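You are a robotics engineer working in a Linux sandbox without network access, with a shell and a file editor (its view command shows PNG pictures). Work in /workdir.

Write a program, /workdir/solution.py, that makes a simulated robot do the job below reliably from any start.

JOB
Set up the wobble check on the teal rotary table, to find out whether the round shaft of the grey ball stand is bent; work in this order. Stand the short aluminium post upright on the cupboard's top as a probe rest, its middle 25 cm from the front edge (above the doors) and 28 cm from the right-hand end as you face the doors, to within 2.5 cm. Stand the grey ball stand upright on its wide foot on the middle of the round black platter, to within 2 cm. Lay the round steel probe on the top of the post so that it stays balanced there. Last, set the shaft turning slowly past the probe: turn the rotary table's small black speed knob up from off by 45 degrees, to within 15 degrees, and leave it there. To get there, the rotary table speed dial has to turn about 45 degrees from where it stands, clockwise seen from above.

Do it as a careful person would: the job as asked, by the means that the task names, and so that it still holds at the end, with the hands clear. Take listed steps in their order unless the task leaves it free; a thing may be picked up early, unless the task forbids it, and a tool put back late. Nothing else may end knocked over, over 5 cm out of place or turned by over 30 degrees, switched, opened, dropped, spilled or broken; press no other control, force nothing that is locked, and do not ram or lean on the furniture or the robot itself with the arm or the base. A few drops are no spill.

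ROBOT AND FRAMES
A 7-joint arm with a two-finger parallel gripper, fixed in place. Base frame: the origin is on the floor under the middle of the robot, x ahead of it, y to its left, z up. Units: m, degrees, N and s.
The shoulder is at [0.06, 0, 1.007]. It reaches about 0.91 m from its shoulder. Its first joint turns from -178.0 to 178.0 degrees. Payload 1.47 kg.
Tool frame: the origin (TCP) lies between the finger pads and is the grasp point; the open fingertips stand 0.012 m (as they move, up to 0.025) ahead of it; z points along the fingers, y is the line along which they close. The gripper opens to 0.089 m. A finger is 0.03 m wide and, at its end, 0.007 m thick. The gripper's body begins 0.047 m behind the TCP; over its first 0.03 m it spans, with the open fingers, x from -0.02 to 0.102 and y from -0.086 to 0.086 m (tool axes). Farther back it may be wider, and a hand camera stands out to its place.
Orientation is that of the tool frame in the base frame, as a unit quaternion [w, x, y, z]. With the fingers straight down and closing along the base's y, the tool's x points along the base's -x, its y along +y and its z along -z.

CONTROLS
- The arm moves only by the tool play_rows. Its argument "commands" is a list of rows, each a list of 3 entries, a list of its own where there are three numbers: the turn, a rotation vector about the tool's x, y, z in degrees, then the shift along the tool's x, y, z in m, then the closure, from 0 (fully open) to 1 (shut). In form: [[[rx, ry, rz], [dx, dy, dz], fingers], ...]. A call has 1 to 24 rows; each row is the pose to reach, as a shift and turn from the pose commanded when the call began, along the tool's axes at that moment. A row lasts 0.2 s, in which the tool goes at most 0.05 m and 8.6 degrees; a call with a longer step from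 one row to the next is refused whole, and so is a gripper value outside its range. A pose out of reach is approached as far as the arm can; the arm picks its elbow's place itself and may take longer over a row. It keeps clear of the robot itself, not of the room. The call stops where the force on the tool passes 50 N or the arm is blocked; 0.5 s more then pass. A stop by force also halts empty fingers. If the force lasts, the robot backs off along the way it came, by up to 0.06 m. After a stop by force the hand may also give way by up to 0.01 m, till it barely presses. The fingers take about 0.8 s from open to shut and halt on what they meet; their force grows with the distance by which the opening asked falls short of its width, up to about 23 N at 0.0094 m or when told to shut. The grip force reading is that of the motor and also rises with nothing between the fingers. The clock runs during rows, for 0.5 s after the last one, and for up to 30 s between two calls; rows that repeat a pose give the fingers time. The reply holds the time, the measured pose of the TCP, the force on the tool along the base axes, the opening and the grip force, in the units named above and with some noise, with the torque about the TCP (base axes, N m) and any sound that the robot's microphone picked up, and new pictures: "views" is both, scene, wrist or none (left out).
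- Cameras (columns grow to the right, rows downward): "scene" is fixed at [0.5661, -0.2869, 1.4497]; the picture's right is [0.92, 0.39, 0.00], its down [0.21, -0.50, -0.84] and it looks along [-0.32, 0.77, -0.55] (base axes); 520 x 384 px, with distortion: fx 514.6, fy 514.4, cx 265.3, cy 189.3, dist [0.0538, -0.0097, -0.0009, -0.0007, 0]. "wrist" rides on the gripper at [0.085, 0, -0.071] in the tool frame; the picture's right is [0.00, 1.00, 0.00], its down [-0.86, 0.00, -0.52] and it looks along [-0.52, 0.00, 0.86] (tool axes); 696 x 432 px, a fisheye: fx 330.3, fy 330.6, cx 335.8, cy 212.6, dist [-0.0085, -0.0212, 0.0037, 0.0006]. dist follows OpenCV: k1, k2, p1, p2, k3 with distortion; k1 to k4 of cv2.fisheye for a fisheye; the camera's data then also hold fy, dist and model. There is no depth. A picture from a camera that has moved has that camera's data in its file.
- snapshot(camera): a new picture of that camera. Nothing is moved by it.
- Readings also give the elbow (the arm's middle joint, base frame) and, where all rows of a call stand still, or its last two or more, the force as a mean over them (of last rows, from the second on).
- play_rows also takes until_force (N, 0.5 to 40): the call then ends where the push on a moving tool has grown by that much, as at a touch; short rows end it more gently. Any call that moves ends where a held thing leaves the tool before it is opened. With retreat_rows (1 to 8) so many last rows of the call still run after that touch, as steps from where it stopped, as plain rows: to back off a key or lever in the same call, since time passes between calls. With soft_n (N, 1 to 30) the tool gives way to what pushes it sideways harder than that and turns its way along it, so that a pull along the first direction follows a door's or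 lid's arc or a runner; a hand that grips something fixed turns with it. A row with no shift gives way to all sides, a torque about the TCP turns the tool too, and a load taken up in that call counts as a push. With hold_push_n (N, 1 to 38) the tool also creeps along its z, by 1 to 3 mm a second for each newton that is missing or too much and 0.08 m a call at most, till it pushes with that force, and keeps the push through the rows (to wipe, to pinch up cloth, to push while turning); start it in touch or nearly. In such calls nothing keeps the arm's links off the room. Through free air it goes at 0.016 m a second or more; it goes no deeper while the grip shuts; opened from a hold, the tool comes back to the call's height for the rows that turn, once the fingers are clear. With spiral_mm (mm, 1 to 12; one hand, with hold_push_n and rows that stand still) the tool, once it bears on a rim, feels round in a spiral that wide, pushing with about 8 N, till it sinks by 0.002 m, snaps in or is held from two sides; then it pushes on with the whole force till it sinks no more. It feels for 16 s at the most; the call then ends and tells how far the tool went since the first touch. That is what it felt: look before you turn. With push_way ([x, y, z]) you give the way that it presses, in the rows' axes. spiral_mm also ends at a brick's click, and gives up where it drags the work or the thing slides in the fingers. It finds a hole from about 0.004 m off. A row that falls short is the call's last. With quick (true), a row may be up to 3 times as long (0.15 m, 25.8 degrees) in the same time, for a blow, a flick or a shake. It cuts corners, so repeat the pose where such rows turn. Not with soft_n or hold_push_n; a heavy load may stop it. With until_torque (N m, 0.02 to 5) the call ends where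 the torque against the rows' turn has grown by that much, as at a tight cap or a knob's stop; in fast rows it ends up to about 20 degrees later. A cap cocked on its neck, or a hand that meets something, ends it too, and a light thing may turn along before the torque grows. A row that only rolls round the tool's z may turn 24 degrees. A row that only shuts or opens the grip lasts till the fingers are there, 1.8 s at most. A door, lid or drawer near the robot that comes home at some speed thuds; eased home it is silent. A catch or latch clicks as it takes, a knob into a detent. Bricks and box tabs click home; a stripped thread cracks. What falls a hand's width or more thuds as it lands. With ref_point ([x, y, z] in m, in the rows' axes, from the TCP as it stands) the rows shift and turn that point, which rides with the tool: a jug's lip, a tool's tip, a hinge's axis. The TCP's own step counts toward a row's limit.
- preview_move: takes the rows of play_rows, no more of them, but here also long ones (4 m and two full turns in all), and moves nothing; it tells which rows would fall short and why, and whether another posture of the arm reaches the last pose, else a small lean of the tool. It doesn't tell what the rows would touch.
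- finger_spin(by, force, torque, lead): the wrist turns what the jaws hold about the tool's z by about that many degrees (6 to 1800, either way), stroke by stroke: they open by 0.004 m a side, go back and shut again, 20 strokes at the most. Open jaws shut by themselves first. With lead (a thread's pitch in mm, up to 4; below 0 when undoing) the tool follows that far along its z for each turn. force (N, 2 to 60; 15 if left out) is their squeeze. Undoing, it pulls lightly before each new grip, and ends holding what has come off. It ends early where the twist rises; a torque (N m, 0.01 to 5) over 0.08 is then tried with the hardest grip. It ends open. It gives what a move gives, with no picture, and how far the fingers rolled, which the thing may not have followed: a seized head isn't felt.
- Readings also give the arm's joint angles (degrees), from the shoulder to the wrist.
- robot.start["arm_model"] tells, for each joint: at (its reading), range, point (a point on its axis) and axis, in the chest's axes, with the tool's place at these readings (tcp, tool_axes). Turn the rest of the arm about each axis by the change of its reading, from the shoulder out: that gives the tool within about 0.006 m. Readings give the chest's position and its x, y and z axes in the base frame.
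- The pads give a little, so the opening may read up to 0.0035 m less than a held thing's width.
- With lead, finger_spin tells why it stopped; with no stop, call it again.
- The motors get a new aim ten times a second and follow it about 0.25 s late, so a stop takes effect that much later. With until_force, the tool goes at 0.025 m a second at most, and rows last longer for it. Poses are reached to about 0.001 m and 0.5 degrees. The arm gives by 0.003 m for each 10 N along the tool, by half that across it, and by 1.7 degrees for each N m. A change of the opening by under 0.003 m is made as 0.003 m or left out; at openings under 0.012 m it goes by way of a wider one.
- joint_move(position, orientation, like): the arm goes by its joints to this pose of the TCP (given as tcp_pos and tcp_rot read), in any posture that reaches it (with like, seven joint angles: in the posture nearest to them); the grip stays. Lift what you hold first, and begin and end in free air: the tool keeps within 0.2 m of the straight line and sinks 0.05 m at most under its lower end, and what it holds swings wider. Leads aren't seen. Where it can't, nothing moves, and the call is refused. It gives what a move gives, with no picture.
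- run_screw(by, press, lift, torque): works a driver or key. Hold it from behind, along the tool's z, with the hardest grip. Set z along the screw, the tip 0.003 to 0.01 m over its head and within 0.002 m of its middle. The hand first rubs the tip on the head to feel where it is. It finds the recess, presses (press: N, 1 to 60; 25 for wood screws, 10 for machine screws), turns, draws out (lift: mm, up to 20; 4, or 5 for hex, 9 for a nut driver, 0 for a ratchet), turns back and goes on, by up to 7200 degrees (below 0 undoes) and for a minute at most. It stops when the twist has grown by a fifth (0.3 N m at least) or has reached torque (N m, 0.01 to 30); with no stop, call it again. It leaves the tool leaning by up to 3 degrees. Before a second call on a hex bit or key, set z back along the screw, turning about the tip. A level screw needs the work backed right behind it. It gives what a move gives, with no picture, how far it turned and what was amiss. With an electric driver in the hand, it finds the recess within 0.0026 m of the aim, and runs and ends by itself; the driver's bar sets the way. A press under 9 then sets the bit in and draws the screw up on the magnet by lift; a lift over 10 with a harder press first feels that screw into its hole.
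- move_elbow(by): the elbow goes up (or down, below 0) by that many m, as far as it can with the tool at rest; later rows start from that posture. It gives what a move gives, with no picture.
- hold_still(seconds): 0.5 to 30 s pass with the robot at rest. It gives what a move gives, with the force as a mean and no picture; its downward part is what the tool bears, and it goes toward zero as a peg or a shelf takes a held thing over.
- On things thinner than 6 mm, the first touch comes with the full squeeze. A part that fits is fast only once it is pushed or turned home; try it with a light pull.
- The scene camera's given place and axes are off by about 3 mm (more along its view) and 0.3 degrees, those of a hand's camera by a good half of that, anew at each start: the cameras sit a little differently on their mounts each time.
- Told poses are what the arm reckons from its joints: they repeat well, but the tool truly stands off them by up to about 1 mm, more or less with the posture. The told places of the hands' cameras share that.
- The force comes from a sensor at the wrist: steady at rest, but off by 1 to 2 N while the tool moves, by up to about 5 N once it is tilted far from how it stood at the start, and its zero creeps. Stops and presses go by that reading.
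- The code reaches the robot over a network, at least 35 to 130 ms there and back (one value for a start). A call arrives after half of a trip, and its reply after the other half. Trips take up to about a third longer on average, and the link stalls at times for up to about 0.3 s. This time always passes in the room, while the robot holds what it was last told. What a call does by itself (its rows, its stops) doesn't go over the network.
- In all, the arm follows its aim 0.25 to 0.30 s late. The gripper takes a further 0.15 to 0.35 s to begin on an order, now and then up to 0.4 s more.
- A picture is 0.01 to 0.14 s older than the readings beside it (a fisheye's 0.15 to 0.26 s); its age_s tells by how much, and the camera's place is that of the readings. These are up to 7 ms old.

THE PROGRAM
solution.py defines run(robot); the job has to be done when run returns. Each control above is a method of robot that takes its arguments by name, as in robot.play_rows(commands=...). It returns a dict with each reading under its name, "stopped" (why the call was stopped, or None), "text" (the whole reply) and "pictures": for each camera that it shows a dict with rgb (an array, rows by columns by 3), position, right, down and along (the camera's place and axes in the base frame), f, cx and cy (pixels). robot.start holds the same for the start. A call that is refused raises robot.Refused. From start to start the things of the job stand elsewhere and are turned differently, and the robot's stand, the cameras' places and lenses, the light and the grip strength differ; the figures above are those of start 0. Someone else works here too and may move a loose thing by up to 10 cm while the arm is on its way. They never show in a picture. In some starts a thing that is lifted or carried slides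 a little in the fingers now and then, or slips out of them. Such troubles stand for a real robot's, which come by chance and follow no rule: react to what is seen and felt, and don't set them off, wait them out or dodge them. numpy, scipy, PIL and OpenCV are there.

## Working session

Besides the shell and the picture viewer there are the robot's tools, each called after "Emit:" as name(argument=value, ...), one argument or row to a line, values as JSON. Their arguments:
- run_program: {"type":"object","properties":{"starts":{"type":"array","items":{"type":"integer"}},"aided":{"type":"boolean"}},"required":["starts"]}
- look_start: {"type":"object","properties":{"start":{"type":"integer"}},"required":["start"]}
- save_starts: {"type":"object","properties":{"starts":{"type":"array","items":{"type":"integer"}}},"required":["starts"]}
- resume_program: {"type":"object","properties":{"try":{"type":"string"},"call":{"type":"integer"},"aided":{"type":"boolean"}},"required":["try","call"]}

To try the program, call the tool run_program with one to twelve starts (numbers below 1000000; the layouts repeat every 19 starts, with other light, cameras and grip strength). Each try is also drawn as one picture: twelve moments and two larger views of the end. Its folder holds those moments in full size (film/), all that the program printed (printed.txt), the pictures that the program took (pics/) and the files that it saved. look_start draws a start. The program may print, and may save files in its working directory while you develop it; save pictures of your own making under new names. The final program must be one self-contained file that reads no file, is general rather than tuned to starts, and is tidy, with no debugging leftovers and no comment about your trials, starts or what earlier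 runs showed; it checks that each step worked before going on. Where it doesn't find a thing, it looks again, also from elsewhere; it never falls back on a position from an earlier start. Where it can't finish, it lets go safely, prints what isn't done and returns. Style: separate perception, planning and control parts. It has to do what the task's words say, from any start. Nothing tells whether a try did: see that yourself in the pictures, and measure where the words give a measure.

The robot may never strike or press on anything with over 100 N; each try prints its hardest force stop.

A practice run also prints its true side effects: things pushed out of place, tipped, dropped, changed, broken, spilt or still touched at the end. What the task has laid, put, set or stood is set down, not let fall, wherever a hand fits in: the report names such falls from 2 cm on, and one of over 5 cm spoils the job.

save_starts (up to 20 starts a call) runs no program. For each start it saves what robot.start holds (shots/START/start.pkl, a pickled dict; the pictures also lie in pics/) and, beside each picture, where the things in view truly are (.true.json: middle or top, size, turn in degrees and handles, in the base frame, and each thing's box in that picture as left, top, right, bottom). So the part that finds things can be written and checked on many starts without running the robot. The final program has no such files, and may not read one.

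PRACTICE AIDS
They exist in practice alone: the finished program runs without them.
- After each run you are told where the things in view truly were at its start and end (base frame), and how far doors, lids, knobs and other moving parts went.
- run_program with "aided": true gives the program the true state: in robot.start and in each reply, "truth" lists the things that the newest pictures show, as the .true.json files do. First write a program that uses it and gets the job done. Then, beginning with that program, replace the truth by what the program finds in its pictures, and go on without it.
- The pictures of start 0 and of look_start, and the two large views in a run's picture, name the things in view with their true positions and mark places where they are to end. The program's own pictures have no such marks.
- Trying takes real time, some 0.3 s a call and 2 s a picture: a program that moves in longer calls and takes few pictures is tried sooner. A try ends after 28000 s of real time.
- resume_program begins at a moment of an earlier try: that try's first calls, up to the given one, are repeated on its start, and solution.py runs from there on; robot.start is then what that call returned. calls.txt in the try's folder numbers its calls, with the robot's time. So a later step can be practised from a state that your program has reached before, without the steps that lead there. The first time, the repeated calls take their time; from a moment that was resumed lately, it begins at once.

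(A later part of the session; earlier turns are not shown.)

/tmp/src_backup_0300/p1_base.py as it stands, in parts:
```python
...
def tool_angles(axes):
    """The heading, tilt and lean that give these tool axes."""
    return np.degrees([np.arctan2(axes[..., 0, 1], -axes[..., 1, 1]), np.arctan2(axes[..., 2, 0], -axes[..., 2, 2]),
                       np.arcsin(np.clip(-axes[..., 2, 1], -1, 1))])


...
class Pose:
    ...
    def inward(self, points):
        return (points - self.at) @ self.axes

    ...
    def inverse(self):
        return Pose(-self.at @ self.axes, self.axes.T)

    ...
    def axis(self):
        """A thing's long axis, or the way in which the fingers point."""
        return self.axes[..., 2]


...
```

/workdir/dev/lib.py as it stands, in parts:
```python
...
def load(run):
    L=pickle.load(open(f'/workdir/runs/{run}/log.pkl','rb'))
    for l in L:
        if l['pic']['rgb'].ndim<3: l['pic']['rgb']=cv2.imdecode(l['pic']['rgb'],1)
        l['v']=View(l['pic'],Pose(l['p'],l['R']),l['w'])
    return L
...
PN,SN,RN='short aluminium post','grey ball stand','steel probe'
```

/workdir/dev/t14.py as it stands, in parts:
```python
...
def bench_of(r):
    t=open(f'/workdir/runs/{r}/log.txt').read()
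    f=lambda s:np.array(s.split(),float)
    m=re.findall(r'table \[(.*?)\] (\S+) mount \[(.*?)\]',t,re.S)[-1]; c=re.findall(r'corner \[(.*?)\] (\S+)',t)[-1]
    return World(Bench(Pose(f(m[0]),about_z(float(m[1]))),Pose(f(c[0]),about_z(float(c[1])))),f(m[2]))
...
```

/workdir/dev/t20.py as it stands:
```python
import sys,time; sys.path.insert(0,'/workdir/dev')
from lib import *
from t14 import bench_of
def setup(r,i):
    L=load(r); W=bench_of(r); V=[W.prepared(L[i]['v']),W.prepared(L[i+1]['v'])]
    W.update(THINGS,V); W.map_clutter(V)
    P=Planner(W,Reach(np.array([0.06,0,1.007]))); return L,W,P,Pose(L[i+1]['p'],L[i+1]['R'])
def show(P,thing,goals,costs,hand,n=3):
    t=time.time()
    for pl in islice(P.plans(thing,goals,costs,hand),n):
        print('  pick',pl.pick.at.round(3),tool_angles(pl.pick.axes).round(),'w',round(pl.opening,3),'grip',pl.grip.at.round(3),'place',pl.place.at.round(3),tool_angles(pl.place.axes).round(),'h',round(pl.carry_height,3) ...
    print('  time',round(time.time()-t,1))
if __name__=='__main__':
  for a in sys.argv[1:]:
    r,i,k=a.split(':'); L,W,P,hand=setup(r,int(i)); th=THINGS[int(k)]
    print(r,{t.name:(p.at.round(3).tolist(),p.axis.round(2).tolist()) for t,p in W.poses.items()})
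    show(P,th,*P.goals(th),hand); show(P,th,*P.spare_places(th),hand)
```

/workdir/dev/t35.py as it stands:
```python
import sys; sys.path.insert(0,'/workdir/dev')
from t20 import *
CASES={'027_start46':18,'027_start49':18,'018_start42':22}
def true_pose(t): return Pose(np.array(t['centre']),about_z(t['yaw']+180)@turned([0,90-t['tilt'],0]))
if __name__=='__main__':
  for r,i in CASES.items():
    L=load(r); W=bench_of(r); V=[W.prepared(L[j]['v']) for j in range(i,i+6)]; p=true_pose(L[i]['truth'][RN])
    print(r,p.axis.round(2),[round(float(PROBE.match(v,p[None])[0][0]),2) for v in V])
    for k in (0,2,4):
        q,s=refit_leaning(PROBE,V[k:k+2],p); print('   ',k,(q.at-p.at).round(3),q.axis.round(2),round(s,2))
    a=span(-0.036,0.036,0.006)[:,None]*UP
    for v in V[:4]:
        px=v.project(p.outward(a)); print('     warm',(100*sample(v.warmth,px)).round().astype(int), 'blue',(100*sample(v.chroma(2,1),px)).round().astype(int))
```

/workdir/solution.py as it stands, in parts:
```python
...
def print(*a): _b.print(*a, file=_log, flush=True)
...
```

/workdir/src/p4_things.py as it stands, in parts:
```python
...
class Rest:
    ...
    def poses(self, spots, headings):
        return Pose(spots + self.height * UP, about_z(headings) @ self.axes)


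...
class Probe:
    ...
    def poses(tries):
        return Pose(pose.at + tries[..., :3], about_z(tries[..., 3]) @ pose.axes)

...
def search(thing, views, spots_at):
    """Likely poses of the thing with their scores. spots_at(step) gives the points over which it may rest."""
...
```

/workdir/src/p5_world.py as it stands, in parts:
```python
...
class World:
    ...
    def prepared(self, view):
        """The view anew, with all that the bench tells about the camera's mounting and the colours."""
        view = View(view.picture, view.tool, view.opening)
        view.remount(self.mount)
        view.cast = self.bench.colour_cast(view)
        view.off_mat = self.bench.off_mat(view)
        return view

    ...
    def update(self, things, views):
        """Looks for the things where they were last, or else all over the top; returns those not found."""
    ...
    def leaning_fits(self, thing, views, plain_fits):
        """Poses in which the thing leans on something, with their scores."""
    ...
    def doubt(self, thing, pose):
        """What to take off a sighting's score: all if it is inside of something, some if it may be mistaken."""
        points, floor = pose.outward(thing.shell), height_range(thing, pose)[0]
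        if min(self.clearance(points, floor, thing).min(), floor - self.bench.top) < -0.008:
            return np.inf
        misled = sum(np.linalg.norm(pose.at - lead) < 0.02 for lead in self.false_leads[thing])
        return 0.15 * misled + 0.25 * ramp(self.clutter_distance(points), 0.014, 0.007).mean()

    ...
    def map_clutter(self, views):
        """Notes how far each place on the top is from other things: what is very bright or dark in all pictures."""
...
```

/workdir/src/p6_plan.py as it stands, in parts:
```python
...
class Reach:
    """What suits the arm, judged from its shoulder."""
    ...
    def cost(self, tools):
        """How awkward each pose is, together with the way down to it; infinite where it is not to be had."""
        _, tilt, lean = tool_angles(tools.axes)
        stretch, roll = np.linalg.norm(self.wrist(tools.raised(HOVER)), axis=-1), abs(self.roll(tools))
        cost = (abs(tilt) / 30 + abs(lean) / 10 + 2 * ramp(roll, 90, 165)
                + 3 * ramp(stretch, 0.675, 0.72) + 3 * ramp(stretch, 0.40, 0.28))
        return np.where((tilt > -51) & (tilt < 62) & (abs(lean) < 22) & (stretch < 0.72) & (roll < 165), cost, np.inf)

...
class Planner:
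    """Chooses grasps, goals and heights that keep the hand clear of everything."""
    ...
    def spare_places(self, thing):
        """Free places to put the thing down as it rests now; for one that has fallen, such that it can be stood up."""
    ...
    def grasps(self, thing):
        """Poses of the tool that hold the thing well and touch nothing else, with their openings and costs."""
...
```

```bash
cd /workdir; cat src/p6*.py src/p7*.py
```

```text
# ======================================================================================
# Planning
# ======================================================================================

HOVER = 0.11            # above a grasp, for a close look
SLIDE_ROOM = 0.03       # left free under a tall thing in the hand, in case it slides down
RELEASE_GAP = 0.014     # how much wider than a thing the fingers are when they leave it
GRASP_GAPS = {0.03: 0.0, RELEASE_GAP: 1.0, 0.009: 2.5}      # and when they come to it, with a cost for each
GRASP_LEEWAY = 4.5      # rather than use a grasp so much costlier than the best, a thing is first put aside
KNOB_OPENING, KNOB_GRIP = 0.05, 0.008

# Where the hand's camera looks from: back and left of the platter, height over the top, heading from "back", tilt.
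FROM_RIGHT, FROM_FRONT = (-0.04, 0.05, 0.40, 90.0, 30.0), (-0.20, 0.22, 0.43, 0.0, 38.0)
FROM_LEFT, OVER_KNOB = (-0.08, -0.02, 0.36, -80.0, 25.0), (-0.17, 0.0, 0.36, 0.0, 35.0)
OVER_LEFT, OVER_BACK = (-0.08, 0.17, 0.34, 60.0, 40.0), (-0.02, 0.13, 0.34, 20.0, 45.0)
SURVEYS = ((FROM_FRONT, FROM_RIGHT), (OVER_KNOB, OVER_LEFT), (FROM_LEFT, OVER_BACK))


def station_pose(table, station):
    """The tool's pose that puts the camera at a station."""
    back, left, height, heading, tilt = station
    return table @ Pose(np.array([back, left, CASE_FOOT + height]), tool_axes(heading, tilt)) \
        @ Pose(-HAND_CAMERA, np.eye(3))


class Reach:
    """What suits the arm, judged from its shoulder."""

    def __init__(self, shoulder):
        self.shoulder = shoulder

    def wrist(self, tool):
        return tool.at - WRIST_BEHIND_TCP * tool.axis - self.shoulder

    def roll(self, tool):
        """About the angle of the last joint, which cannot pass half a turn."""
        return wrap(heading_of(self.wrist(tool)) - tool_angles(tool.axes)[0])

    def posture(self, tool):
        """Joint angles like those with which the arm should take the pose: elbow up, in line with the hand."""
        return [float(heading_of(self.wrist(tool))), 0.0, 0.0, 85.0, 0.0, 80.0, float(self.roll(tool))]

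    def cost(self, tools):
        """How awkward each pose is, together with the way down to it; infinite where it is not to be had."""
        _, tilt, lean = tool_angles(tools.axes)
        stretch, roll = np.linalg.norm(self.wrist(tools.raised(HOVER)), axis=-1), abs(self.roll(tools))
        cost = (abs(tilt) / 30 + abs(lean) / 10 + 2 * ramp(roll, 90, 165)
                + 3 * ramp(stretch, 0.675, 0.72) + 3 * ramp(stretch, 0.40, 0.28))
        return np.where((tilt > -51) & (tilt < 62) & (abs(lean) < 22) & (stretch < 0.72) & (roll < 165), cost, np.inf)

    def line(self, start, end, step, turn):
        """Poses along the straight way, at most step and turn apart, turning the way that the last joint can."""
        first, last = tool_angles(start.axes), tool_angles(end.axes)
        swing = wrap(heading_of(self.wrist(end)) - heading_of(self.wrist(start)))
        last[0] = first[0] + swing - self.roll(end) + self.roll(start)
        count = np.ceil(max(np.linalg.norm(end.at - start.at) / step, np.linalg.norm(last - first) / turn, 1))
        shares = np.arange(1, count + 1)[:, None] / count
        return Pose(start.at + shares * (end.at - start.at), tool_axes(*(first + shares * (last - first)).T))


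@dataclass
class Plan:
    """A way to move a thing from its start to its goal. The grip is the tool's pose in the thing's frame."""
    thing: object
    start: Pose
    goal: Pose
    grip: Pose
    opening: float
    approach_height: float = None
    carry_height: float = None

    @property
    def pick(self):
        return self.start @ self.grip

    @property
    def place(self):
        return self.goal @ self.grip

    @property
    def lowest(self):
        """The height of the open hand's lowest point at the grasp."""
        return self.pick.outward(hand_points(self.opening))[:, 2].min()

    @property
    def waypoints(self):
        return [self.pick.at_height(self.approach_height), self.pick, self.pick.at_height(self.carry_height),
                self.place.at_height(self.carry_height), self.place, self.place.raised(HOVER)]


class Planner:
    """Chooses grasps, goals and heights that keep the hand clear of everything."""

    def __init__(self, world, reach):
        self.world, self.reach = world, reach
        self.failures = []      # the plans that did not work

    def goals(self, thing):
        """The poses that the job allows for the thing, and a cost for each."""
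        bench, turns = self.world.bench, span(0, 345, 15)
        headings, rest = bench.left + turns, thing.rests[0]
        if thing is STAND:
            return rest.poses(np.tile(bench.table.at, (len(turns), 1)), headings), np.zeros(len(turns))
        if thing is PROBE:      # best pointing at the stand's shaft
            top = self.world.poses[POST].at + POST_HEIGHT / 2 * UP
            return rest.poses(np.tile(top, (len(turns), 1)), headings), abs(wrap(turns, 180)) / 20
        poses = rest.poses(np.tile(bench.post_goal, (2 * len(turns), 1)), np.tile(headings, 2))
        poses.axes[len(turns):] *= [1, -1, -1]      # either end may be up
        return poses, np.tile(abs(wrap(turns, 90)) / 45, 2)

    def first_aside(self, thing, goal):
        """What has to be put aside before the thing can go to its goal; or None."""
        poses = self.world.poses
        if thing is PROBE:      # its pose is known well enough to balance it only once it lies flat
            return PROBE if is_steep(poses[PROBE]) else None
        if thing is POST and PROBE in poses and self.world.lies_on(poses[PROBE], poses[POST]):
            return PROBE
        taken = goal.outward(thing.shell)
        return next((other for other, pose in poses.items()
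                     if other is not thing and other.distance(pose.inward(taken)).min() < 0.004), None)

    def crowd_around(self, thing):
        """The thing itself, then the things near it; last those that come before it in the job, if they box it in."""
        poses = self.world.poses
        apart = {other: np.linalg.norm(pose.at - poses[thing].at) for other, pose in poses.items()}
        near = [other for other in sorted(apart, key=apart.get) if apart[other] < 0.11]
        earlier = [other for other in near if THINGS.index(other) < THINGS.index(thing)]
        yield from (other for other in near if other not in earlier)
        yield from (other for other in earlier if self.boxes_in(other, thing))

    def boxes_in(self, other, thing):
        """Whether the thing would be much easier to grasp without the other one."""
        emptier = copy(self.world)
        emptier.poses = {key: pose for key, pose in self.world.poses.items() if key is not other}
        now, without = (Planner(world, self.reach).grasps(thing)[2].min(initial=np.inf)
                        for world in (self.world, emptier))
        return without < now - 3

    def spare_places(self, thing):
        """Free places to put the thing down as it rests now; for one that has fallen, such that it can be stood up."""
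        world, bench, pose = self.world, self.world.bench, self.world.poses[thing]
        back, left, headings = lattice(span(0.06, 0.36, 0.03), span(0.27, 0.51, 0.03), span(0, 330, 30)).T
        rest = thing.rests[0 if is_upright(pose) else -1]
        places = rest.poses(bench.corner.outward(np.c_[back, left, 0 * back]), headings)
        costs = np.linalg.norm(places.at - pose.at, axis=1) / 0.2 + 2 * ramp(back, 0.12, 0.06)
        costs += self.crowding(places.raised(0.002).outward(thing.shell), bench.top, thing, 0.03)
        for other in set(world.poses) - {thing}:
            costs += ramp(np.linalg.norm(places.at - world.poses[other].at, axis=1), 0.13, 0.07)
        if thing is not POST:
            costs[np.linalg.norm(places.at - bench.post_goal, axis=1) < 0.09] = np.inf
        if thing is not PROBE and not is_upright(pose):
            tools = (places @ Pose(0.015 * UP, tool_axes(180.0, -42.0))).raised(0.018)
            costs += self.reach.cost(tools) + self.crowding(tools.outward(hand_points(0.06)), bench.top, thing, 0.02)
        best = np.argsort(costs)[:40]
        return places[best], costs[best]

    def crowding(self, points, floor, without, wanted=0.012):
        """For each set of points, a cost for being nearer to other things than wanted; infinite if they meet."""
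        room = self.world.clearance(points, floor, without).min(-1)
        clutter = self.world.clutter_distance(points).min(-1)
        cost = (9 * ramp(room, wanted, 0.0) ** 2 + 0.5 * ramp(room, 0.03, 0.01)
                + 5 * ramp(clutter, wanted, 0.0) + 10 * ramp(clutter, 0.0, -0.01))
        return np.where((room > 0) & (points[..., 2].min(-1) > floor), cost, np.inf)

    def repeats(self, tools, opening):
        """For each pose, a cost for putting the fingertips or the hand where they were in grasps that failed."""
        tips, costs = fingertips(tools, opening)[:, :, None, :2], 0.0
        for failed in self.failures:
            apart = np.linalg.norm(tips - fingertips(failed.pick, failed.opening)[:, :2], axis=-1).min(-1)
            alike = ramp(angle_between(tools, failed.pick), 25, 5) * ramp(apart.max(-1), 0.04, 0.02)
            costs = costs + 2.0 * ramp(apart, 0.016, 0.0).sum(-1) + 4.0 * alike
        return costs

    def grasps(self, thing):
        """Poses of the tool that hold the thing well and touch nothing else, with their openings and costs."""
        start = self.world.poses[thing]
        floor = height_range(thing, start)[0]
        sides, tilts, places, backs = lattice(thing.grip_sides, span(-175, 180, 5), list(thing.grip_places),
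                                              (0.0, 0.017)).T
        tools = start @ Pose(places[:, None] * UP, tool_axes(sides, tilts)) @ Pose(-backs[:, None] * UP, np.eye(3))
        costs = self.reach.cost(tools) + [thing.grip_places[place] for place in places] + 1.5 * (backs > 0)
        best = np.argsort(costs)[:min(1500, np.isfinite(costs).sum())]
        tools, costs = tools[best], costs[best]
        lowest = tools.outward(hand_points(thing.grip_width))[..., 2].min(1)
        tools = tools.raised(np.maximum(floor + 0.002 - lowest, 0.0))

        core = start.outward(span(-thing.length / 2, thing.length / 2, 0.002)[:, None] * UP)
        x, _, z = np.moveaxis((core - tools.at[:, None]) @ tools.axes, -1, 0)
        behind_tips = fingertip_reach(thing.grip_width) - z
        between_pads = 0.002 * ((abs(x) < 0.0145) & (behind_tips > 0.001) & (behind_tips < 0.036)).sum(1)
        tools, costs = tools[between_pads > 0.007], (costs + ramp(between_pads, 0.02, 0.0))[between_pads > 0.007]

        options = []
        for gap, price in GRASP_GAPS.items():
            points = tools.outward(hand_points(thing.grip_width + gap))
            straddles = thing.distance(start.inward(points)).min(1) > 0.003
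            total = costs + price + self.crowding(points, floor, thing) + self.repeats(tools, thing.grip_width + gap)
            options.append(np.where(straddles, total, np.inf))
        costs, openings = np.min(options, 0), thing.grip_width + np.array(list(GRASP_GAPS))[np.argmin(options, 0)]
        good = costs < costs.min(initial=np.inf) + GRASP_LEEWAY
        return tools[good], openings[good], costs[good]

    def plans(self, thing, goals, goal_costs, hand):
        """Plans that are clear of all known things, the best first. The hand is at the given pose now."""
        start = self.world.poses[thing]
        tools, openings, costs = self.grasps(thing)
        grips = start.inverse() @ tools
        costs = costs + abs(self.reach.roll(tools) - self.reach.roll(hand)) / 360
        pairs = np.array([costs[i] + goal_costs + self.reach.cost(goals @ grips[i])
                          + abs(self.reach.roll(goals @ grips[i]) - self.reach.roll(tools[i])) / 120
                          for i in range(len(costs))]).reshape(len(costs), len(goal_costs))
        ranked, floor = [], height_range(thing, goals[0])[0]
        for i in np.argsort(pairs.min(1))[:40]:
            points = (goals @ grips[i]).outward(hand_points(thing.grip_width + RELEASE_GAP))
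            totals = pairs[i] + self.crowding(points, floor, thing)
            ranked += [(totals[j], i, j) for j in np.flatnonzero(np.isfinite(totals))]
        offered = []
        for _, i, j in sorted(ranked):
            plan = Plan(thing, start, goals[j], grips[i], openings[i])
            if len(offered) < 60 and not any(angle_between(plan.pick, other.pick) < 12
                                             and angle_between(plan.place, other.place) < 25 for other in offered):
                offered.append(plan)
                plan.approach_height = self.clear_height(hand, plan.pick, plan.pick.at[2] + HOVER,
                                                         hand_points(MAX_OPENING), 0.03)
                plan.carry_height = self.carry_height(plan)
                if plan.approach_height is not None and plan.carry_height is not None:
                    yield plan

    def carry_height(self, plan):
        load = plan.grip.inward(plan.thing.shell)
        slide = 0.0 if plan.thing is PROBE else SLIDE_ROOM
        lowest = max(plan.pick.at[2], plan.place.at[2]) + slide + 0.012
        return self.clear_height(plan.pick, plan.place, lowest, np.vstack([load, hand_points(plan.thing.grip_width)]),
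                                 0.012, plan.thing, slide)

    def clear_height(self, start, end, lowest, points, margin, without=None, sag=0.0):
        """The least height at which points of the tool's frame pass over everything from start to end; or None."""
        for height in lowest + span(0.0, 0.12, 0.01):
            line = self.reach.line(start.at_height(max(height, start.at[2])), end.at_height(height), 0.015, 10.0)
            swept = line.raised(-sag).outward(points)
            if (self.world.clearance(swept, self.world.bench.top, without).min() > margin
                    and swept[..., 2].min() > self.world.bench.top + World.CLUTTER_HEIGHT - sag):
                return height
        return None

    def knob_axes(self):
        """The tool's axes for taking the knob, such that the whole turn is easy and clear of the things."""
        headings, costs = span(0, 345, 15), 0.0
        at = np.tile(self.world.bench.knob + KNOB_GRIP * UP, (len(headings), 1))
        for turn in span(-KNOB_TURN, 0.0, 15):
            tools = Pose(at, tool_axes(headings + turn))
            costs = costs + self.reach.cost(tools) + abs(self.reach.roll(tools)) / 180 + self.crowding(
                tools.outward(hand_points(KNOB_OPENING)), self.world.bench.table.at[2] + CASE_TOP, KNOB, 0.02)
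        if not np.isfinite(costs.min()):
            raise Trouble("there is no room for the hand at the speed knob")
        return tool_axes(headings[np.argmin(costs)])


# ======================================================================================
# Control
# ======================================================================================

class Arm:
    """Moves of the arm and the fingers, each checked against the readings."""
    MAX_ROWS = 24
    FAST, CARRYING, GUARDED, CREEPING = 0.04, 0.015, 0.004, 0.0015      # m in a row

    def __init__(self, robot):
        self.robot, self.reading = robot, robot.start
        chest = Pose(np.array(robot.start["chest position"]), np.array(robot.start["chest axes"]).T)
        self.reach = Reach(chest.outward(np.array(robot.start["arm_model"]["point"][1])))
        self.aimed_opening = min(self.opening, MAX_OPENING)
        self.held = None

    @property
    def pose(self):
        w, x, y, z = self.reading["tcp_rot"]
        return Pose(np.array(self.reading["tcp_pos"]), Rotation.from_quat([x, y, z, w]).as_matrix())

    @property
    def opening(self):
        return self.reading["width"]

    def call(self, control, **arguments):
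        try:
            return getattr(self.robot, control)(**arguments)
        except self.robot.Refused as refusal:
            raise Trouble(f"the robot refused: {refusal}") from None

    def view(self, camera="wrist"):
        picture = self.call("snapshot", camera=camera)["pictures"][camera]
        return View(picture, self.pose, self.opening) if camera == "wrist" else View(picture)

    def rows(self, poses):
        steps = self.pose.inverse() @ poses
        closure = float(np.clip(1 - self.aimed_opening / MAX_OPENING, 0, 1))
        return [[turn.tolist(), shift.tolist(), closure]
                for turn, shift in zip(Rotation.from_matrix(steps.axes).as_rotvec(degrees=True), steps.at)]

    def can_follow(self, waypoints):
        legs = [self.reach.line(start, end, 0.3, 45.0) for start, end in zip([self.pose] + waypoints, waypoints)]
        rows = [row for leg in legs for row in self.rows(leg)]
        try:
            return "would fall short" not in self.call("preview_move", commands=rows)["text"]
        except Trouble:
            return False

    def play(self, target, step, turn=7.0, **options):
        """Goes straight toward the target; tells whether something stopped the arm on the way."""
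        line = self.reach.line(self.pose, target, step, turn)
        for first in range(0, len(line.at), self.MAX_ROWS):
            self.reading = self.call("play_rows", commands=self.rows(line[first:first + self.MAX_ROWS]), **options)
            if self.held and self.opening < self.held.grip_width - 0.006:
                name, self.held = self.held.name, None
                raise Trouble(f"the {name} slipped out of the fingers")
            if self.reading["stopped"]:
                return True
        return False

    def check_arrival(self, target):
        if np.linalg.norm(self.pose.at - target.at) > 0.005 or angle_between(self.pose, target) > 3:
            raise Trouble("the arm did not get where it should")

    def move(self, target, step=FAST, turn=7.0, **options):
        self.play(target, step, turn, **options)
        self.check_arrival(target)

    def fly(self, target):
        """Goes to a pose well above everything, in a fresh posture."""
        quaternion = np.roll(Rotation.from_matrix(target.axes).as_quat(), 1)
        self.reading = self.call("joint_move", position=target.at.tolist(), orientation=quaternion.tolist(),
                                 like=self.reach.posture(target))
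        self.check_arrival(target)

    def rise_to(self, height, step=FAST):
        if self.pose.at[2] < height - 0.005:
            self.play(self.pose.at_height(height), step)

    def feel_down(self, target, step=CREEPING):
        """Goes down toward the target until the hand is stopped twice at the same height; tells whether it was."""
        stopped_at = np.inf
        for _ in range(8):
            if not self.play(target, step, until_force=3.0):
                self.check_arrival(target)
                return False
            if self.pose.at[2] > stopped_at - 0.002:
                return True
            stopped_at, step = self.pose.at[2], 0.001
        raise Trouble("the hand is hindered on its way down")

    def set_opening(self, opening, **options):
        self.aimed_opening = opening
        self.play(self.pose, self.FAST, **options)

    def close_on(self, width, name, **options):
        self.set_opening(0.0, **options)
        if abs(self.opening - width) > 0.005:
            raise Trouble(f"the fingers did not get hold of the {name}")

    def release(self):
        """Opens gently: first just enough to lose touch."""
        self.held, width = None, self.opening
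        self.set_opening(width + 0.006)
        self.set_opening(width + RELEASE_GAP)
```

```bash
cd /workdir; cat src/p8*.py; cat dev/t39.py; cat dev/hook_tight.txt; cat dev/hook_resume.txt; cat dev/build.sh
```

```text
# ======================================================================================
# The job
# ======================================================================================

class Job:
    """Looks at the bench, does the first step that is not done yet, and looks again, till all is done."""
    ROUNDS = 22
    STEPS = {POST: "standing the post at its place on the top", STAND: "standing the ball stand on the platter",
             PROBE: "laying the probe on the post", KNOB: "turning the speed knob up"}

    def __init__(self, robot):
        self.arm = Arm(robot)
        self.first_views = [View(robot.start["pictures"]["scene"]),
                            View(robot.start["pictures"]["wrist"], self.arm.pose, self.arm.opening)]
        self.world = self.planner = None
        self.travel_height = self.arm.pose.at[2]
        self.undone = list(self.STEPS)
        self.set_down = set()       # the things that the hand has set down at their goals, each after those before it
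        self.freed = None           # a thing that could not be grasped, and for which room has just been made

    def run(self):
        try:
            self.work()
        except Exception as error:      # whatever went wrong, the hand must not stay as it is
            print(f"Stopped by an error: {error!r}.")
            self.let_go()
        if self.undone:
            print("Not done: " + "; ".join(self.STEPS[step] for step in self.undone) + ".")
        else:
            print("The wobble check is set up.")

    def work(self):
        for remaining in reversed(range(self.ROUNDS)):
            try:
                self.survey()
                self.undone = [step for step in self.STEPS if not self.is_done(step)]
                if not self.undone or not remaining:
                    return
                if self.undone[0] is KNOB:
                    self.turn_knob()
                else:
                    self.bring(self.undone[0])
            except Trouble as trouble:
                print(f"Trouble: {trouble}.")
                self.let_go()

    def is_done(self, step):
        world, poses = self.world, self.world.poses
        if step is KNOB:
            return abs(world.knob_angle - KNOB_TURN) < 7
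        if step not in poses or step not in self.set_down:
            return False
        if step is PROBE:
            return POST in poses and world.lies_on(poses[PROBE], poses[POST]) \
                and np.linalg.norm((poses[PROBE].at - poses[POST].at)[:2]) < 0.014
        goal, allowed = (world.bench.post_goal, 0.016) if step is POST else (world.bench.table.at, 0.013)
        return is_upright(poses[step]) and np.linalg.norm(poses[step].at - step.length / 2 * UP - goal) < allowed

    # ---- looking

    def look(self):
        return self.world.prepared(self.arm.view())

    def views_from(self, table, stations):
        """Pictures from those of the stations that the arm can get to."""
        views = []
        self.arm.rise_to(self.travel_height)
        if self.arm.aimed_opening < MAX_OPENING - 0.003:
            self.arm.set_opening(MAX_OPENING)
        for station in stations:
            try:
                self.arm.fly(station_pose(table, station))
                views.append(self.arm.view())
            except Trouble as trouble:
                print(f"No picture from one place: {trouble}.")
        if not views:
            raise Trouble("the arm cannot get to where it would see the bench")
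        return views

    def look_around(self):
        """The rotary table's rough place: from the first pictures, or else from more of them, all around."""
        views, shoulder = list(self.first_views), self.arm.reach.shoulder
        self.first_views = []
        for heading in (0, 50, -50, 100, -100, None):
            rough = find_table(views)
            if rough is not None:
                return rough
            if heading is not None:
                self.arm.fly(Pose(shoulder + 0.33 * level(heading) + 0.25 * UP, tool_axes(heading, 50.0)))
                views = views[-2:] + [self.arm.view(), self.arm.view("scene")]
        raise Trouble("the rotary table is not to be seen")

    def learn_bench(self):
        """Measures the rotary table and the cupboard's top; returns the pictures that show the loose things best."""
        rough = self.look_around()
        self.travel_height = rough[2] + 0.19
        views = []
        for stations in ((FROM_LEFT, OVER_KNOB) + SURVEYS[0], (OVER_LEFT, OVER_BACK)):
            views += self.views_from(table_pose(rough), stations)
            rough, _ = match_table(views, rough)
            try:
                table, mount = fit_table(views, rough)
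                self.world = World(Bench(table, find_corner(views, table)), mount)
            except Trouble as trouble:
                print(f"Looking again: {trouble}.")
                continue
            self.planner = Planner(self.world, self.arm.reach)
            return views[-2:]
        raise Trouble("the bench could not be measured")

    def survey(self):
        """Finds the loose things, from further stations for those that the first pictures do not show."""
        views = self.learn_bench() if self.world is None else None
        overview, missing = None, THINGS
        for stations in SURVEYS:
            views = [self.world.prepared(view) for view in views or self.views_from(self.world.bench.table, stations)]
            if not self.world.bench.is_in_place(views):
                self.world, self.first_views = None, views
                raise Trouble("the rotary table is no longer where it was measured")
            overview, missing = overview or views, self.world.update(missing, views)
            if not missing:
                self.world.map_clutter(overview)
                return
            views = None
        for thing in missing:
            self.world.false_leads[thing].clear()

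    # ---- moving the things

    def bring(self, thing):
        """Moves the thing to its goal. Where that cannot be done, it or another thing is first put aside."""
        if thing not in self.world.poses:
            raise Trouble(f"the {thing.name} is not to be seen")
        goals, costs = self.planner.goals(thing)
        freed, self.freed = self.freed, None
        waiting = freed is not thing and freed in self.world.poses      # it must go before it is boxed in again
        obstacle = freed if waiting else self.planner.first_aside(thing, goals[0])
        plan = None if obstacle else self.choose(thing, goals, costs)
        if plan:
            self.put(self.take(plan))
            self.set_down.add(thing)
            return
        stuck = obstacle or thing
        for aside in self.planner.crowd_around(stuck):
            plan = self.choose(aside, *self.planner.spare_places(aside))
            if plan:
                self.freed = stuck
                self.put(self.take(plan))
                self.freed = None if aside is stuck else stuck
                return
        raise Trouble(f"there is no room to move the {stuck.name}")

    def choose(self, thing, goals, costs):
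        plans = islice(self.planner.plans(thing, goals, costs, self.arm.pose), 25)
        return next((plan for plan in plans if self.arm.can_follow(plan.waypoints)), None)

    def take(self, plan):
        """Closes the fingers on the thing, looking twice on the way down; returns the plan as it turned out."""
        arm, world, thing = self.arm, self.world, plan.thing
        self.planner.failures.append(plan)      # until the thing is in the hand
        arm.aimed_opening = plan.opening
        arm.move(plan.pick.at_height(plan.approach_height))
        if plan.approach_height > plan.pick.at[2] + HOVER + 0.005:
            arm.move(plan.pick.raised(HOVER))
        plan = replace(plan, start=world.confirm(thing, self.look()))
        floor, top = height_range(thing, plan.start)
        arm.move(plan.pick.raised(top + 0.012 - plan.lowest), Arm.CARRYING)
        world.confirm(thing, self.look())

        gap = plan.lowest - floor
        if gap > 0.008:
            blocked = arm.feel_down(plan.pick, Arm.GUARDED)
        else:       # a flat grasp: the surface is felt for, as the fingertips must all but reach it
            arm.feel_down(plan.pick.raised(-gap - 0.009))
            blocked = arm.pose.at[2] > plan.pick.at[2] - gap + 0.008
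            if not blocked:
                arm.move(plan.pick.at_height(arm.pose.at[2] + gap), Arm.GUARDED)
        if blocked:
            raise Trouble(f"the fingers met something on their way to the {thing.name}")
        arm.close_on(thing.grip_width, thing.name)
        arm.held = thing
        del world.poses[thing]
        world.false_leads[thing].clear()
        self.planner.failures.clear()
        self.set_down -= set(THINGS[THINGS.index(thing):])
        return plan

    def put(self, plan):
        """Carries the held thing to its goal and sets it down there; back to its start if that does not work."""
        try:
            self.carry(plan, plan.goal)
        except Trouble:
            if self.arm.held:
                self.planner.failures.append(plan)
                self.carry(plan, plan.start)
            raise

    def carry(self, plan, goal):
        arm, place = self.arm, goal @ plan.grip
        arm.rise_to(plan.carry_height, Arm.CARRYING)
        arm.move(place.at_height(plan.carry_height), Arm.CARRYING)
        touched = plan.carry_height > place.at[2] + 0.045 and arm.feel_down(place.raised(0.04), Arm.GUARDED)
        if not (touched or arm.feel_down(place.raised(-0.015))):
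            raise Trouble(f"there is nothing under the {plan.thing.name} to set it on")
        arm.release()
        self.world.poses[plan.thing] = goal
        arm.rise_to(arm.pose.at[2] + 0.07, Arm.CARRYING)

    def let_go(self):
        """After trouble: sets down what is still held, frees the fingers and lifts the hand clear."""
        arm = self.arm
        try:
            if arm.held:
                arm.feel_down(arm.pose.at_height(self.world.bench.top), Arm.GUARDED)
            if arm.aimed_opening == 0.0:
                arm.release()
            arm.rise_to(self.travel_height, Arm.CARRYING)
        except Trouble as trouble:
            print(f"Trouble in letting go: {trouble}.")

    # ---- the knob

    def turn_knob(self):
        """Reads the knob's pointer, turns it by what is missing, and reads it again."""
        arm, world = self.arm, self.world
        hold = Pose(world.bench.knob + KNOB_GRIP * UP, self.planner.knob_axes())
        arm.move(hold.at_height(self.travel_height))
        arm.aimed_opening = KNOB_OPENING
        arm.move(hold.raised(0.06))
        middle, world.knob_angle = read_knob(self.look(), world.bench)
        if self.is_done(KNOB):
            return
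        hold = Pose(middle + KNOB_GRIP * UP, hold.axes)
        arm.move(hold.raised(0.035), Arm.CARRYING)
        if arm.feel_down(hold, Arm.GUARDED):
            raise Trouble("the fingers met something on their way to the speed knob")
        arm.close_on(2 * KNOB_RADIUS, KNOB, soft_n=4.0)
        turn = np.clip(world.knob_angle - KNOB_TURN, -KNOB_TURN - 5, KNOB_TURN)
        arm.play(Pose(arm.pose.at, about_z(turn) @ arm.pose.axes), Arm.GUARDED, 4.0, soft_n=4.0)
        arm.release()
        arm.move(arm.pose.raised(0.06), Arm.CARRYING)
        _, world.knob_angle = read_knob(self.look(), world.bench)


def run(robot):
    Job(robot).run()
import sys,time; sys.path.insert(0,'/workdir/dev')
from t20 import *
from t35 import true_pose
for r in sys.argv[1:]:
    L=load(r); W=bench_of(r); I=[i for i,l in enumerate(L) if 'survey' in l['tag']]
    lean=[i for i in I if L[i]['truth'] and 0.845<L[i]['truth'][RN]['centre'][2]<0.89][:6]; o=[]
    for i in lean[::2] or I[2:12:2]:
        V=[W.prepared(L[j]['v']) for j in (i,i+1)]
        if not lean or i==lean[0]: W.poses={}; W.update([POST,STAND],V)
        W.poses.pop(PROBE,0); (q,s),=W.leaning_fits(PROBE,V,[]); d=W.doubt(PROBE,q)
        o.append(f'{s:.2f}-{d:.2f}')
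        if lean:
            tp=true_pose(L[i]['truth'][RN]); o[-1]+=f' {(1000*(q.at-tp.at)).round()} {np.degrees(np.arccos(abs(q.axis@tp.axis))):.0f}deg'
            if i==lean[0]:
                W.poses[PROBE]=q; W.map_clutter(V); P=Planner(W,Reach(np.array([0.06,0,1.007]))); show(P,PROBE,*P.spare_places(PROBE),Pose(L[i+1]['p'],L[i+1]['R']),1)
    print(r,' | '.join(o))
# dev only: let a thing go at an awkward place beside the case or the post
_carry = Job.carry
_drops = {}
def _drop_carry(self, plan, goal):
    arm, th, b = self.arm, plan.thing, self.world.bench
    if _drops.get(th.name, 0) < _DROPS[th.name] and is_upright(plan.start) == is_upright(goal) and any(np.linalg.norm((goal.at - g)[:2]) < 0.02 for g in (b.post_goal, b.table.at)):
        _drops[th.name] = _drops.get(th.name, 0) + 1
        (b0, b1), (l0, l1) = _AREA[th.name]
        spot = b.table.outward(np.array([_rng.uniform(b0, b1), _rng.uniform(l0, l1), 0.0]))
        there = plan.place
        there = Pose(there.at + (spot - goal.at) * [1, 1, 0], there.axes).at_height(plan.carry_height)
        arm.rise_to(plan.carry_height, Arm.CARRYING); arm.move(there, Arm.CARRYING)
        if th is not PROBE: arm.feel_down(there.raised(-0.025), Arm.GUARDED)
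        print('FORCED', th.name, b.table.inward(spot).round(3)[:2])
        arm.held = None; arm.set_opening(th.grip_width + 0.012)
        raise Trouble(f"the {th.name} slipped out of the fingers")
    return _carry(self, plan, goal)
Job.carry = _drop_carry
def _hook(job, r):
    global _rng, _DROPS
    _rng = np.random.default_rng(int(np.asarray(r.start['pictures']['scene']['rgb']).sum()))
    job.ROUNDS = 14
_DROPS = {'post': 0, 'ball stand': 1, 'probe': 1}
_AREA = {'post': ((-0.06, 0.04), (0.075, 0.11)), 'ball stand': ((-0.12, -0.03), (0.075, 0.115)), 'probe': ((-0.12, -0.02), (0.085, 0.13))}
# dev only: fill in what a resumed start lacks
_run0 = run
def run(robot):
    s = robot.start
    _b.print(sorted(s.keys())[:30] if 'arm_model' not in s else 'has arm_model')
    s['pictures'] = {c: robot.snapshot(camera=c)['pictures'][c] for c in ('scene', 'wrist')}
    _run0(robot)
#!/bin/bash
# build.sh final | dev [hook files]
cd /workdir
if [ "$1" = final ]; then cat src/p*.py > solution.py; else shift; cat src/p*.py dev/harness.txt "$@" > solution.py; fi
python3 -c "import ast;ast.parse(open('/workdir/solution.py').read())" && wc -l solution.py
```

```bash
cd /workdir; cat dev/t20.py; cat dev/t35.py | head -30; cat dev/lib.py; ls runs | tail -50
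```

```text
import sys,time; sys.path.insert(0,'/workdir/dev')
from lib import *
from t14 import bench_of
def setup(r,i):
    L=load(r); W=bench_of(r); V=[W.prepared(L[i]['v']),W.prepared(L[i+1]['v'])]
    W.update(THINGS,V); W.map_clutter(V)
    P=Planner(W,Reach(np.array([0.06,0,1.007]))); return L,W,P,Pose(L[i+1]['p'],L[i+1]['R'])
def show(P,thing,goals,costs,hand,n=3):
    t=time.time()
    for pl in islice(P.plans(thing,goals,costs,hand),n):
        print('  pick',pl.pick.at.round(3),tool_angles(pl.pick.axes).round(),'w',round(pl.opening,3),'grip',pl.grip.at.round(3),'place',pl.place.at.round(3),tool_angles(pl.place.axes).round(),'h',round(pl.carry_height,3))
    print('  time',round(time.time()-t,1))
if __name__=='__main__':
  for a in sys.argv[1:]:
    r,i,k=a.split(':'); L,W,P,hand=setup(r,int(i)); th=THINGS[int(k)]
    print(r,{t.name:(p.at.round(3).tolist(),p.axis.round(2).tolist()) for t,p in W.poses.items()})
    show(P,th,*P.goals(th),hand); show(P,th,*P.spare_places(th),hand)
import sys; sys.path.insert(0,'/workdir/dev')
from t20 import *
CASES={'027_start46':18,'027_start49':18,'018_start42':22}
def true_pose(t): return Pose(np.array(t['centre']),about_z(t['yaw']+180)@turned([0,90-t['tilt'],0]))
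if __name__=='__main__':
  for r,i in CASES.items():
    L=load(r); W=bench_of(r); V=[W.prepared(L[j]['v']) for j in range(i,i+6)]; p=true_pose(L[i]['truth'][RN])
    print(r,p.axis.round(2),[round(float(PROBE.match(v,p[None])[0][0]),2) for v in V])
    for k in (0,2,4):
        q,s=refit_leaning(PROBE,V[k:k+2],p); print('   ',k,(q.at-p.at).round(3),q.axis.round(2),round(s,2))
    a=span(-0.036,0.036,0.006)[:,None]*UP
    for v in V[:4]:
        px=v.project(p.outward(a)); print('     warm',(100*sample(v.warmth,px)).round().astype(int), 'blue',(100*sample(v.chroma(2,1),px)).round().astype(int))
import glob,pickle,json,types,sys,numpy as np,cv2
src=''.join(open(f).read() for f in sorted(glob.glob('/workdir/src/p*.py')))
S=types.ModuleType('S'); sys.modules['S']=S; exec(compile(src,'solution','exec'),S.__dict__)
from S import *
def rot_of(q): return Rotation.from_quat([q[1],q[2],q[3],q[0]]).as_matrix()
def load(run):
    L=pickle.load(open(f'/workdir/runs/{run}/log.pkl','rb'))
    for l in L:
        if l['pic']['rgb'].ndim<3: l['pic']['rgb']=cv2.imdecode(l['pic']['rgb'],1)
        l['v']=View(l['pic'],Pose(l['p'],l['R']),l['w'])
    return L
def start(s):
    d=pickle.load(open(f'/workdir/shots/{s}/start.pkl','rb')); T={}
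    for c in ('scene','wrist'):
        for t in json.load(open(f'/workdir/shots/{s}/pics/000_{c}.true.json'))['things']: T[t['name']]=t
    return [View(d['pictures']['scene']),View(d['pictures']['wrist'],Pose(np.array(d['tcp_pos']),rot_of(d['tcp_rot'])),d['width'])],T
RUNS=['003_start0','004_start1','004_start2','004_start3','004_start4','004_start7']
def dots(im,px,col,sc=1):
    for x,y in np.asarray(px).reshape(-1,2):
        x,y=int(round((x+.5)*sc-.5)),int(round((y+.5)*sc-.5))
        if 0<=x<im.shape[1] and 0<=y<im.shape[0]: im[y,x]=col
def sheet(ims,n,name='a'):
    ims=list(ims)
    while len(ims)%n: ims.append(ims[0]*0)
    cv2.imwrite(f'/workdir/dev/{name}.png',np.vstack([np.hstack(ims[i:i+n]) for i in range(0,len(ims),n)]).astype(np.uint8)[:,:,::-1])
PN,SN,RN='short aluminium post','grey ball stand','steel probe'
013_start103
013_start104
013_start105
013_start106
013_start107
013_start108
013_start109
013_start110
013_start111
014_start112
014_start113
014_start114
014_start115
014_start116
014_start117
014_start118
014_start130
014_start149
014_start168
014_start187
014_start206
018_start38
018_start39
018_start40
018_start41
018_start42
018_start43
018_start44
018_start45
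019_start400
019_start401
019_start402
019_start403
019_start404
019_start405
019_start406
019_start407
019_start408
019_start409
019_start410
019_start411
027_start45
027_start46
027_start47
027_start48
027_start49
027_start50
028_start45
029_start39
029_start45
```

```bash
cd /workdir; cat > dev/t40.py <<'E'
import sys,time; sys.path.insert(0,'/workdir/dev')
from t20 import *
from t35 import true_pose
for r in sys.argv[1:]:
    L=load(r); W=bench_of(r); I=[i for i,l in enumerate(L) if 'survey' in l['tag']]
    lean=[i for i in I if L[i]['truth'] and 0.845<L[i]['truth'][RN]['centre'][2]<0.89][:6]; i=lean[0]
    V=[W.prepared(L[j]['v']) for j in (i,i+1)]
    W.poses={}; W.update([POST,STAND],V); (q,s),=W.leaning_fits(PROBE,V,[])
    W.poses[PROBE]=q; W.map_clutter(V); P=Planner(W,Reach(np.array([0.06,0,1.007])))
    print(r, 'table frame', W.bench.table.inward(q.at).round(3), (q.axis@W.bench.table.axes).round(2), 'left',W.bench.left, {t.name:W.bench.table.inward(p.at).round(3) for t,p in W.poses.items()})
    tools,op,c=P.grasps(PROBE); print(' grasps',len(c), np.sort(c)[:5].round(1))
    for k in np.argsort(c)[:4]: print('   ',tool_angles(tools[k].axes).round(), (q.inverse()@tools[k]).at.round(3), (q.inverse()@tools[k]).axis.round(2), op[k])
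    g,gc=P.spare_places(PROBE); print(' places',gc[:5].round(1))
    grips=q.inverse()@tools
    if len(c):
        k=np.argmin(c); print('  place angles', tool_angles((g@grips[k]).axes).round()[:, :6], P.reach.cost(g@grips[k]).round(1))
E
OMP_NUM_THREADS=1 python3 dev/t40.py 027_start46 027_start49 018_start42 029_start39
```

```text
027_start46 table frame [-0.116  0.11  -0.026] [ 0.07 -0.65  0.76] left 89.9 {'post': array([ 0.   ,  0.13 , -0.024]), 'ball stand': array([-0.001, -0.001,  0.031]), 'probe': array([-0.116,  0.11 , -0.026])}
 grasps 278 [1.7 1.7 2.1 2.3 2.3]
    [96. -4. -0.] [ 0.     0.    -0.011] [ 0.71  0.   -0.71] 0.046
    [96.  1. -0.] [ 0.     0.    -0.011] [ 0.64  0.   -0.77] 0.046
    [88.  0.  7.] [ 0.     0.    -0.011] [ 0.63 -0.11 -0.77] 0.046
    [88. -5.  7.] [ 0.     0.    -0.011] [ 0.7  -0.12 -0.71] 0.046
 places [0.3 0.3 0.3 0.3 0.3]
  place angles [[  30. -150.  150.   -0.  180.  -30.]
 [  45.   45.   45.   45.   45.   45.]
 [   0.    0.    0.    0.    0.    0.]] [2.4 inf 2.3 1.5 2.9 1.7 1.6 3.  1.5 1.7 1.8 2.4 3.1 inf 4.3 2.9 2.2 1.5
 1.5 2.1 1.5 1.7 2.1 2.8 1.5 3.9 1.5 2.2 2.9 3.4 1.6 2.4 1.5 1.6 inf inf
 1.5 1.5 1.6 inf]
027_start49 table frame [-0.099  0.119 -0.029] [ 0.03 -0.75  0.66] left 90.0 {'post': array([ 0.   ,  0.129, -0.024]), 'ball stand': array([-0.001,  0.001,  0.031]), 'probe': array([-0.099,  0.119, -0.029])}
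 grasps 303 [0.8 0.9 1.1 1.1 1.2]
    [92. -2.  0.] [0. 0. 0.] [ 0.77 -0.   -0.64] 0.046
    [92.  3.  0.] [0. 0. 0.] [ 0.71  0.   -0.71] 0.046
    [92.  8.  0.] [0. 0. 0.] [ 0.64  0.   -0.77] 0.046
    [92. -7.  0.] [0. 0. 0.] [ 0.82 -0.   -0.57] 0.046
 places [0.3 0.3 0.3 0.3 0.3]
  place angles [[ -30.   -0.   30.  150. -150.  180.]
 [  40.   40.   40.   40.   40.   40.]
 [   0.    0.    0.    0.    0.    0.]] [1.5 1.3 2.  2.1 inf 2.8 1.3 1.5 1.7 2.9 1.4 2.3 2.7 1.3 inf 3.9 2.  1.3
 1.3 2.8 3.6 1.3 2.  1.3 1.6 2.6 2.1 1.3 2.2 1.5 1.3 3.1 2.7 inf inf 1.3
 1.3 1.3 1.3 1.4]
018_start42 table frame [-0.079  0.094 -0.019] [ 0.14 -0.19  0.97] left 89.9 {'post': array([ 0.001,  0.131, -0.024]), 'ball stand': array([-0.002,  0.   ,  0.031]), 'probe': array([-0.079,  0.094, -0.019])}
 grasps 40 [5.1 5.2 5.2 5.3 5.3]
    [126.  -1.  -0.] [-0.004  0.     0.048] [ 0.26  0.   -0.97] 0.046
    [-54.   1.  -0.] [-0.004  0.     0.048] [ 0.26 -0.   -0.97] 0.046
    [126.   4.  -0.] [-0.003  0.     0.048] [ 0.17  0.   -0.98] 0.046
    [-54.  -4.  -0.] [-0.003  0.     0.048] [ 0.17 -0.   -0.98] 0.046
 places [0.4 0.4 0.4 0.4 0.4]
  place angles [[  -0.  150.   30.  180. -150.  -30.]
 [  75.   75.   75.   75.   75.   75.]
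 [   0.    0.    0.    0.    0.    0.]] [inf inf inf inf inf inf inf inf inf inf inf inf inf inf inf inf inf inf
 inf inf inf inf inf inf inf inf inf inf inf inf inf inf inf inf inf inf
 inf inf inf inf]
029_start39 table frame [-0.012  0.095 -0.019] [-0.07 -0.19  0.98] left 90.10000000000001 {'post': array([ 0.001,  0.13 , -0.024]), 'ball stand': array([-0.003, -0.005,  0.031]), 'probe': array([-0.012,  0.095, -0.019])}
 grasps 43 [6.7 6.8 6.9 6.9 6.9]
    [70.  1. -0.] [-0.003 -0.     0.059] [ 0.17  0.   -0.98] 0.046
    [70. -4. -0.] [-0.004 -0.     0.058] [ 0.26  0.   -0.97] 0.046
    [70.  6. -0.] [-0.001  0.     0.059] [ 0.09  0.   -1.  ] 0.046
    [80. -9. -2.] [-0.006 -0.001  0.047] [ 0.34  0.06 -0.94] 0.046
 places [0.7 0.7 0.7 0.7 0.7]
  place angles [[ 150.   30.   -0.  -30. -150.  180.]
 [  80.   80.   80.   80.   80.   80.]
 [   0.    0.    0.    0.    0.    0.]] [inf inf inf inf inf inf inf inf inf inf inf inf inf inf inf inf inf inf
 inf inf inf inf inf inf inf inf inf inf inf inf inf inf inf inf inf inf
 inf inf inf inf]
```

```bash
cd /workdir; cat > dev/t41.py <<'E'
import sys,time; sys.path.insert(0,'/workdir/dev')
from t20 import *
from t35 import true_pose
for r in sys.argv[1:]:
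    L=load(r); W=bench_of(r); I=[i for i,l in enumerate(L) if 'survey' in l['tag']]
    lean=[i for i in I if L[i]['truth'] and 0.845<L[i]['truth'][RN]['centre'][2]<0.89][:6]
    for i in lean[::2]:
        V=[W.prepared(L[j]['v']) for j in (i,i+1)]
        if i==lean[0]: W.poses={}; W.update([POST,STAND],V)
        fits=sorted(((s-W.doubt(PROBE,p),p) for p,s in search(PROBE,V,partial(W.spots,PROBE))),key=lambda f:-f[0])
        (q,s),=W.leaning_fits(PROBE,V,[])
        print(r,i,'lean',round(s,2),'plain',[(round(s,2),W.bench.table.inward(p.at).round(3).tolist()) for s,p in fits[:2]])
E
OMP_NUM_THREADS=1 python3 dev/t41.py 027_start46 027_start49 018_start42 029_start39
```

```text
027_start46 18 lean 0.99 plain [(np.float64(0.45), [-0.051, 0.297, -0.056]), (np.float64(0.42), [-0.13, 0.304, -0.056])]
027_start46 20 lean 0.94 plain [(np.float64(0.49), [-0.009, 0.324, -0.056]), (np.float64(0.46), [0.136, 0.052, -0.056])]
027_start46 22 lean 1.08 plain [(np.float64(0.69), [-0.049, 0.324, -0.056]), (np.float64(0.61), [-0.051, 0.344, -0.056])]
027_start49 18 lean 1.06 plain [(np.float64(0.42), [-0.055, 0.306, -0.056]), (np.float64(0.4), [-0.129, 0.304, -0.056])]
027_start49 20 lean 0.94 plain [(np.float64(0.45), [0.061, -0.035, 0.008]), (np.float64(0.43), [-0.166, 0.033, -0.001])]
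027_start49 22 lean 1.05 plain [(np.float64(0.53), [-0.061, 0.34, -0.056]), (np.float64(0.44), [-0.14, -0.087, -0.056])]
018_start42 22 lean 0.73 plain [(np.float64(0.41), [-0.058, 0.309, -0.056]), (np.float64(0.39), [-0.13, 0.304, -0.056])]
018_start42 24 lean 0.65 plain [(np.float64(0.51), [0.064, 0.036, 0.008]), (np.float64(0.44), [-0.128, -0.075, -0.001])]
018_start42 26 lean 0.85 plain [(np.float64(0.55), [-0.062, 0.341, -0.056]), (np.float64(0.53), [-0.064, 0.343, -0.056])]
029_start39 30 lean 1.19 plain [(np.float64(0.45), [-0.052, 0.307, -0.056]), (np.float64(0.41), [-0.13, 0.304, -0.056])]
029_start39 32 lean 1.1 plain [(np.float64(0.53), [0.062, -0.036, 0.008]), (np.float64(0.43), [0.138, 0.057, -0.056])]
029_start39 35 lean 1.07 plain [(np.float64(0.42), [-0.13, 0.304, -0.056]), (np.float64(0.41), [-0.051, 0.301, -0.056])]
```

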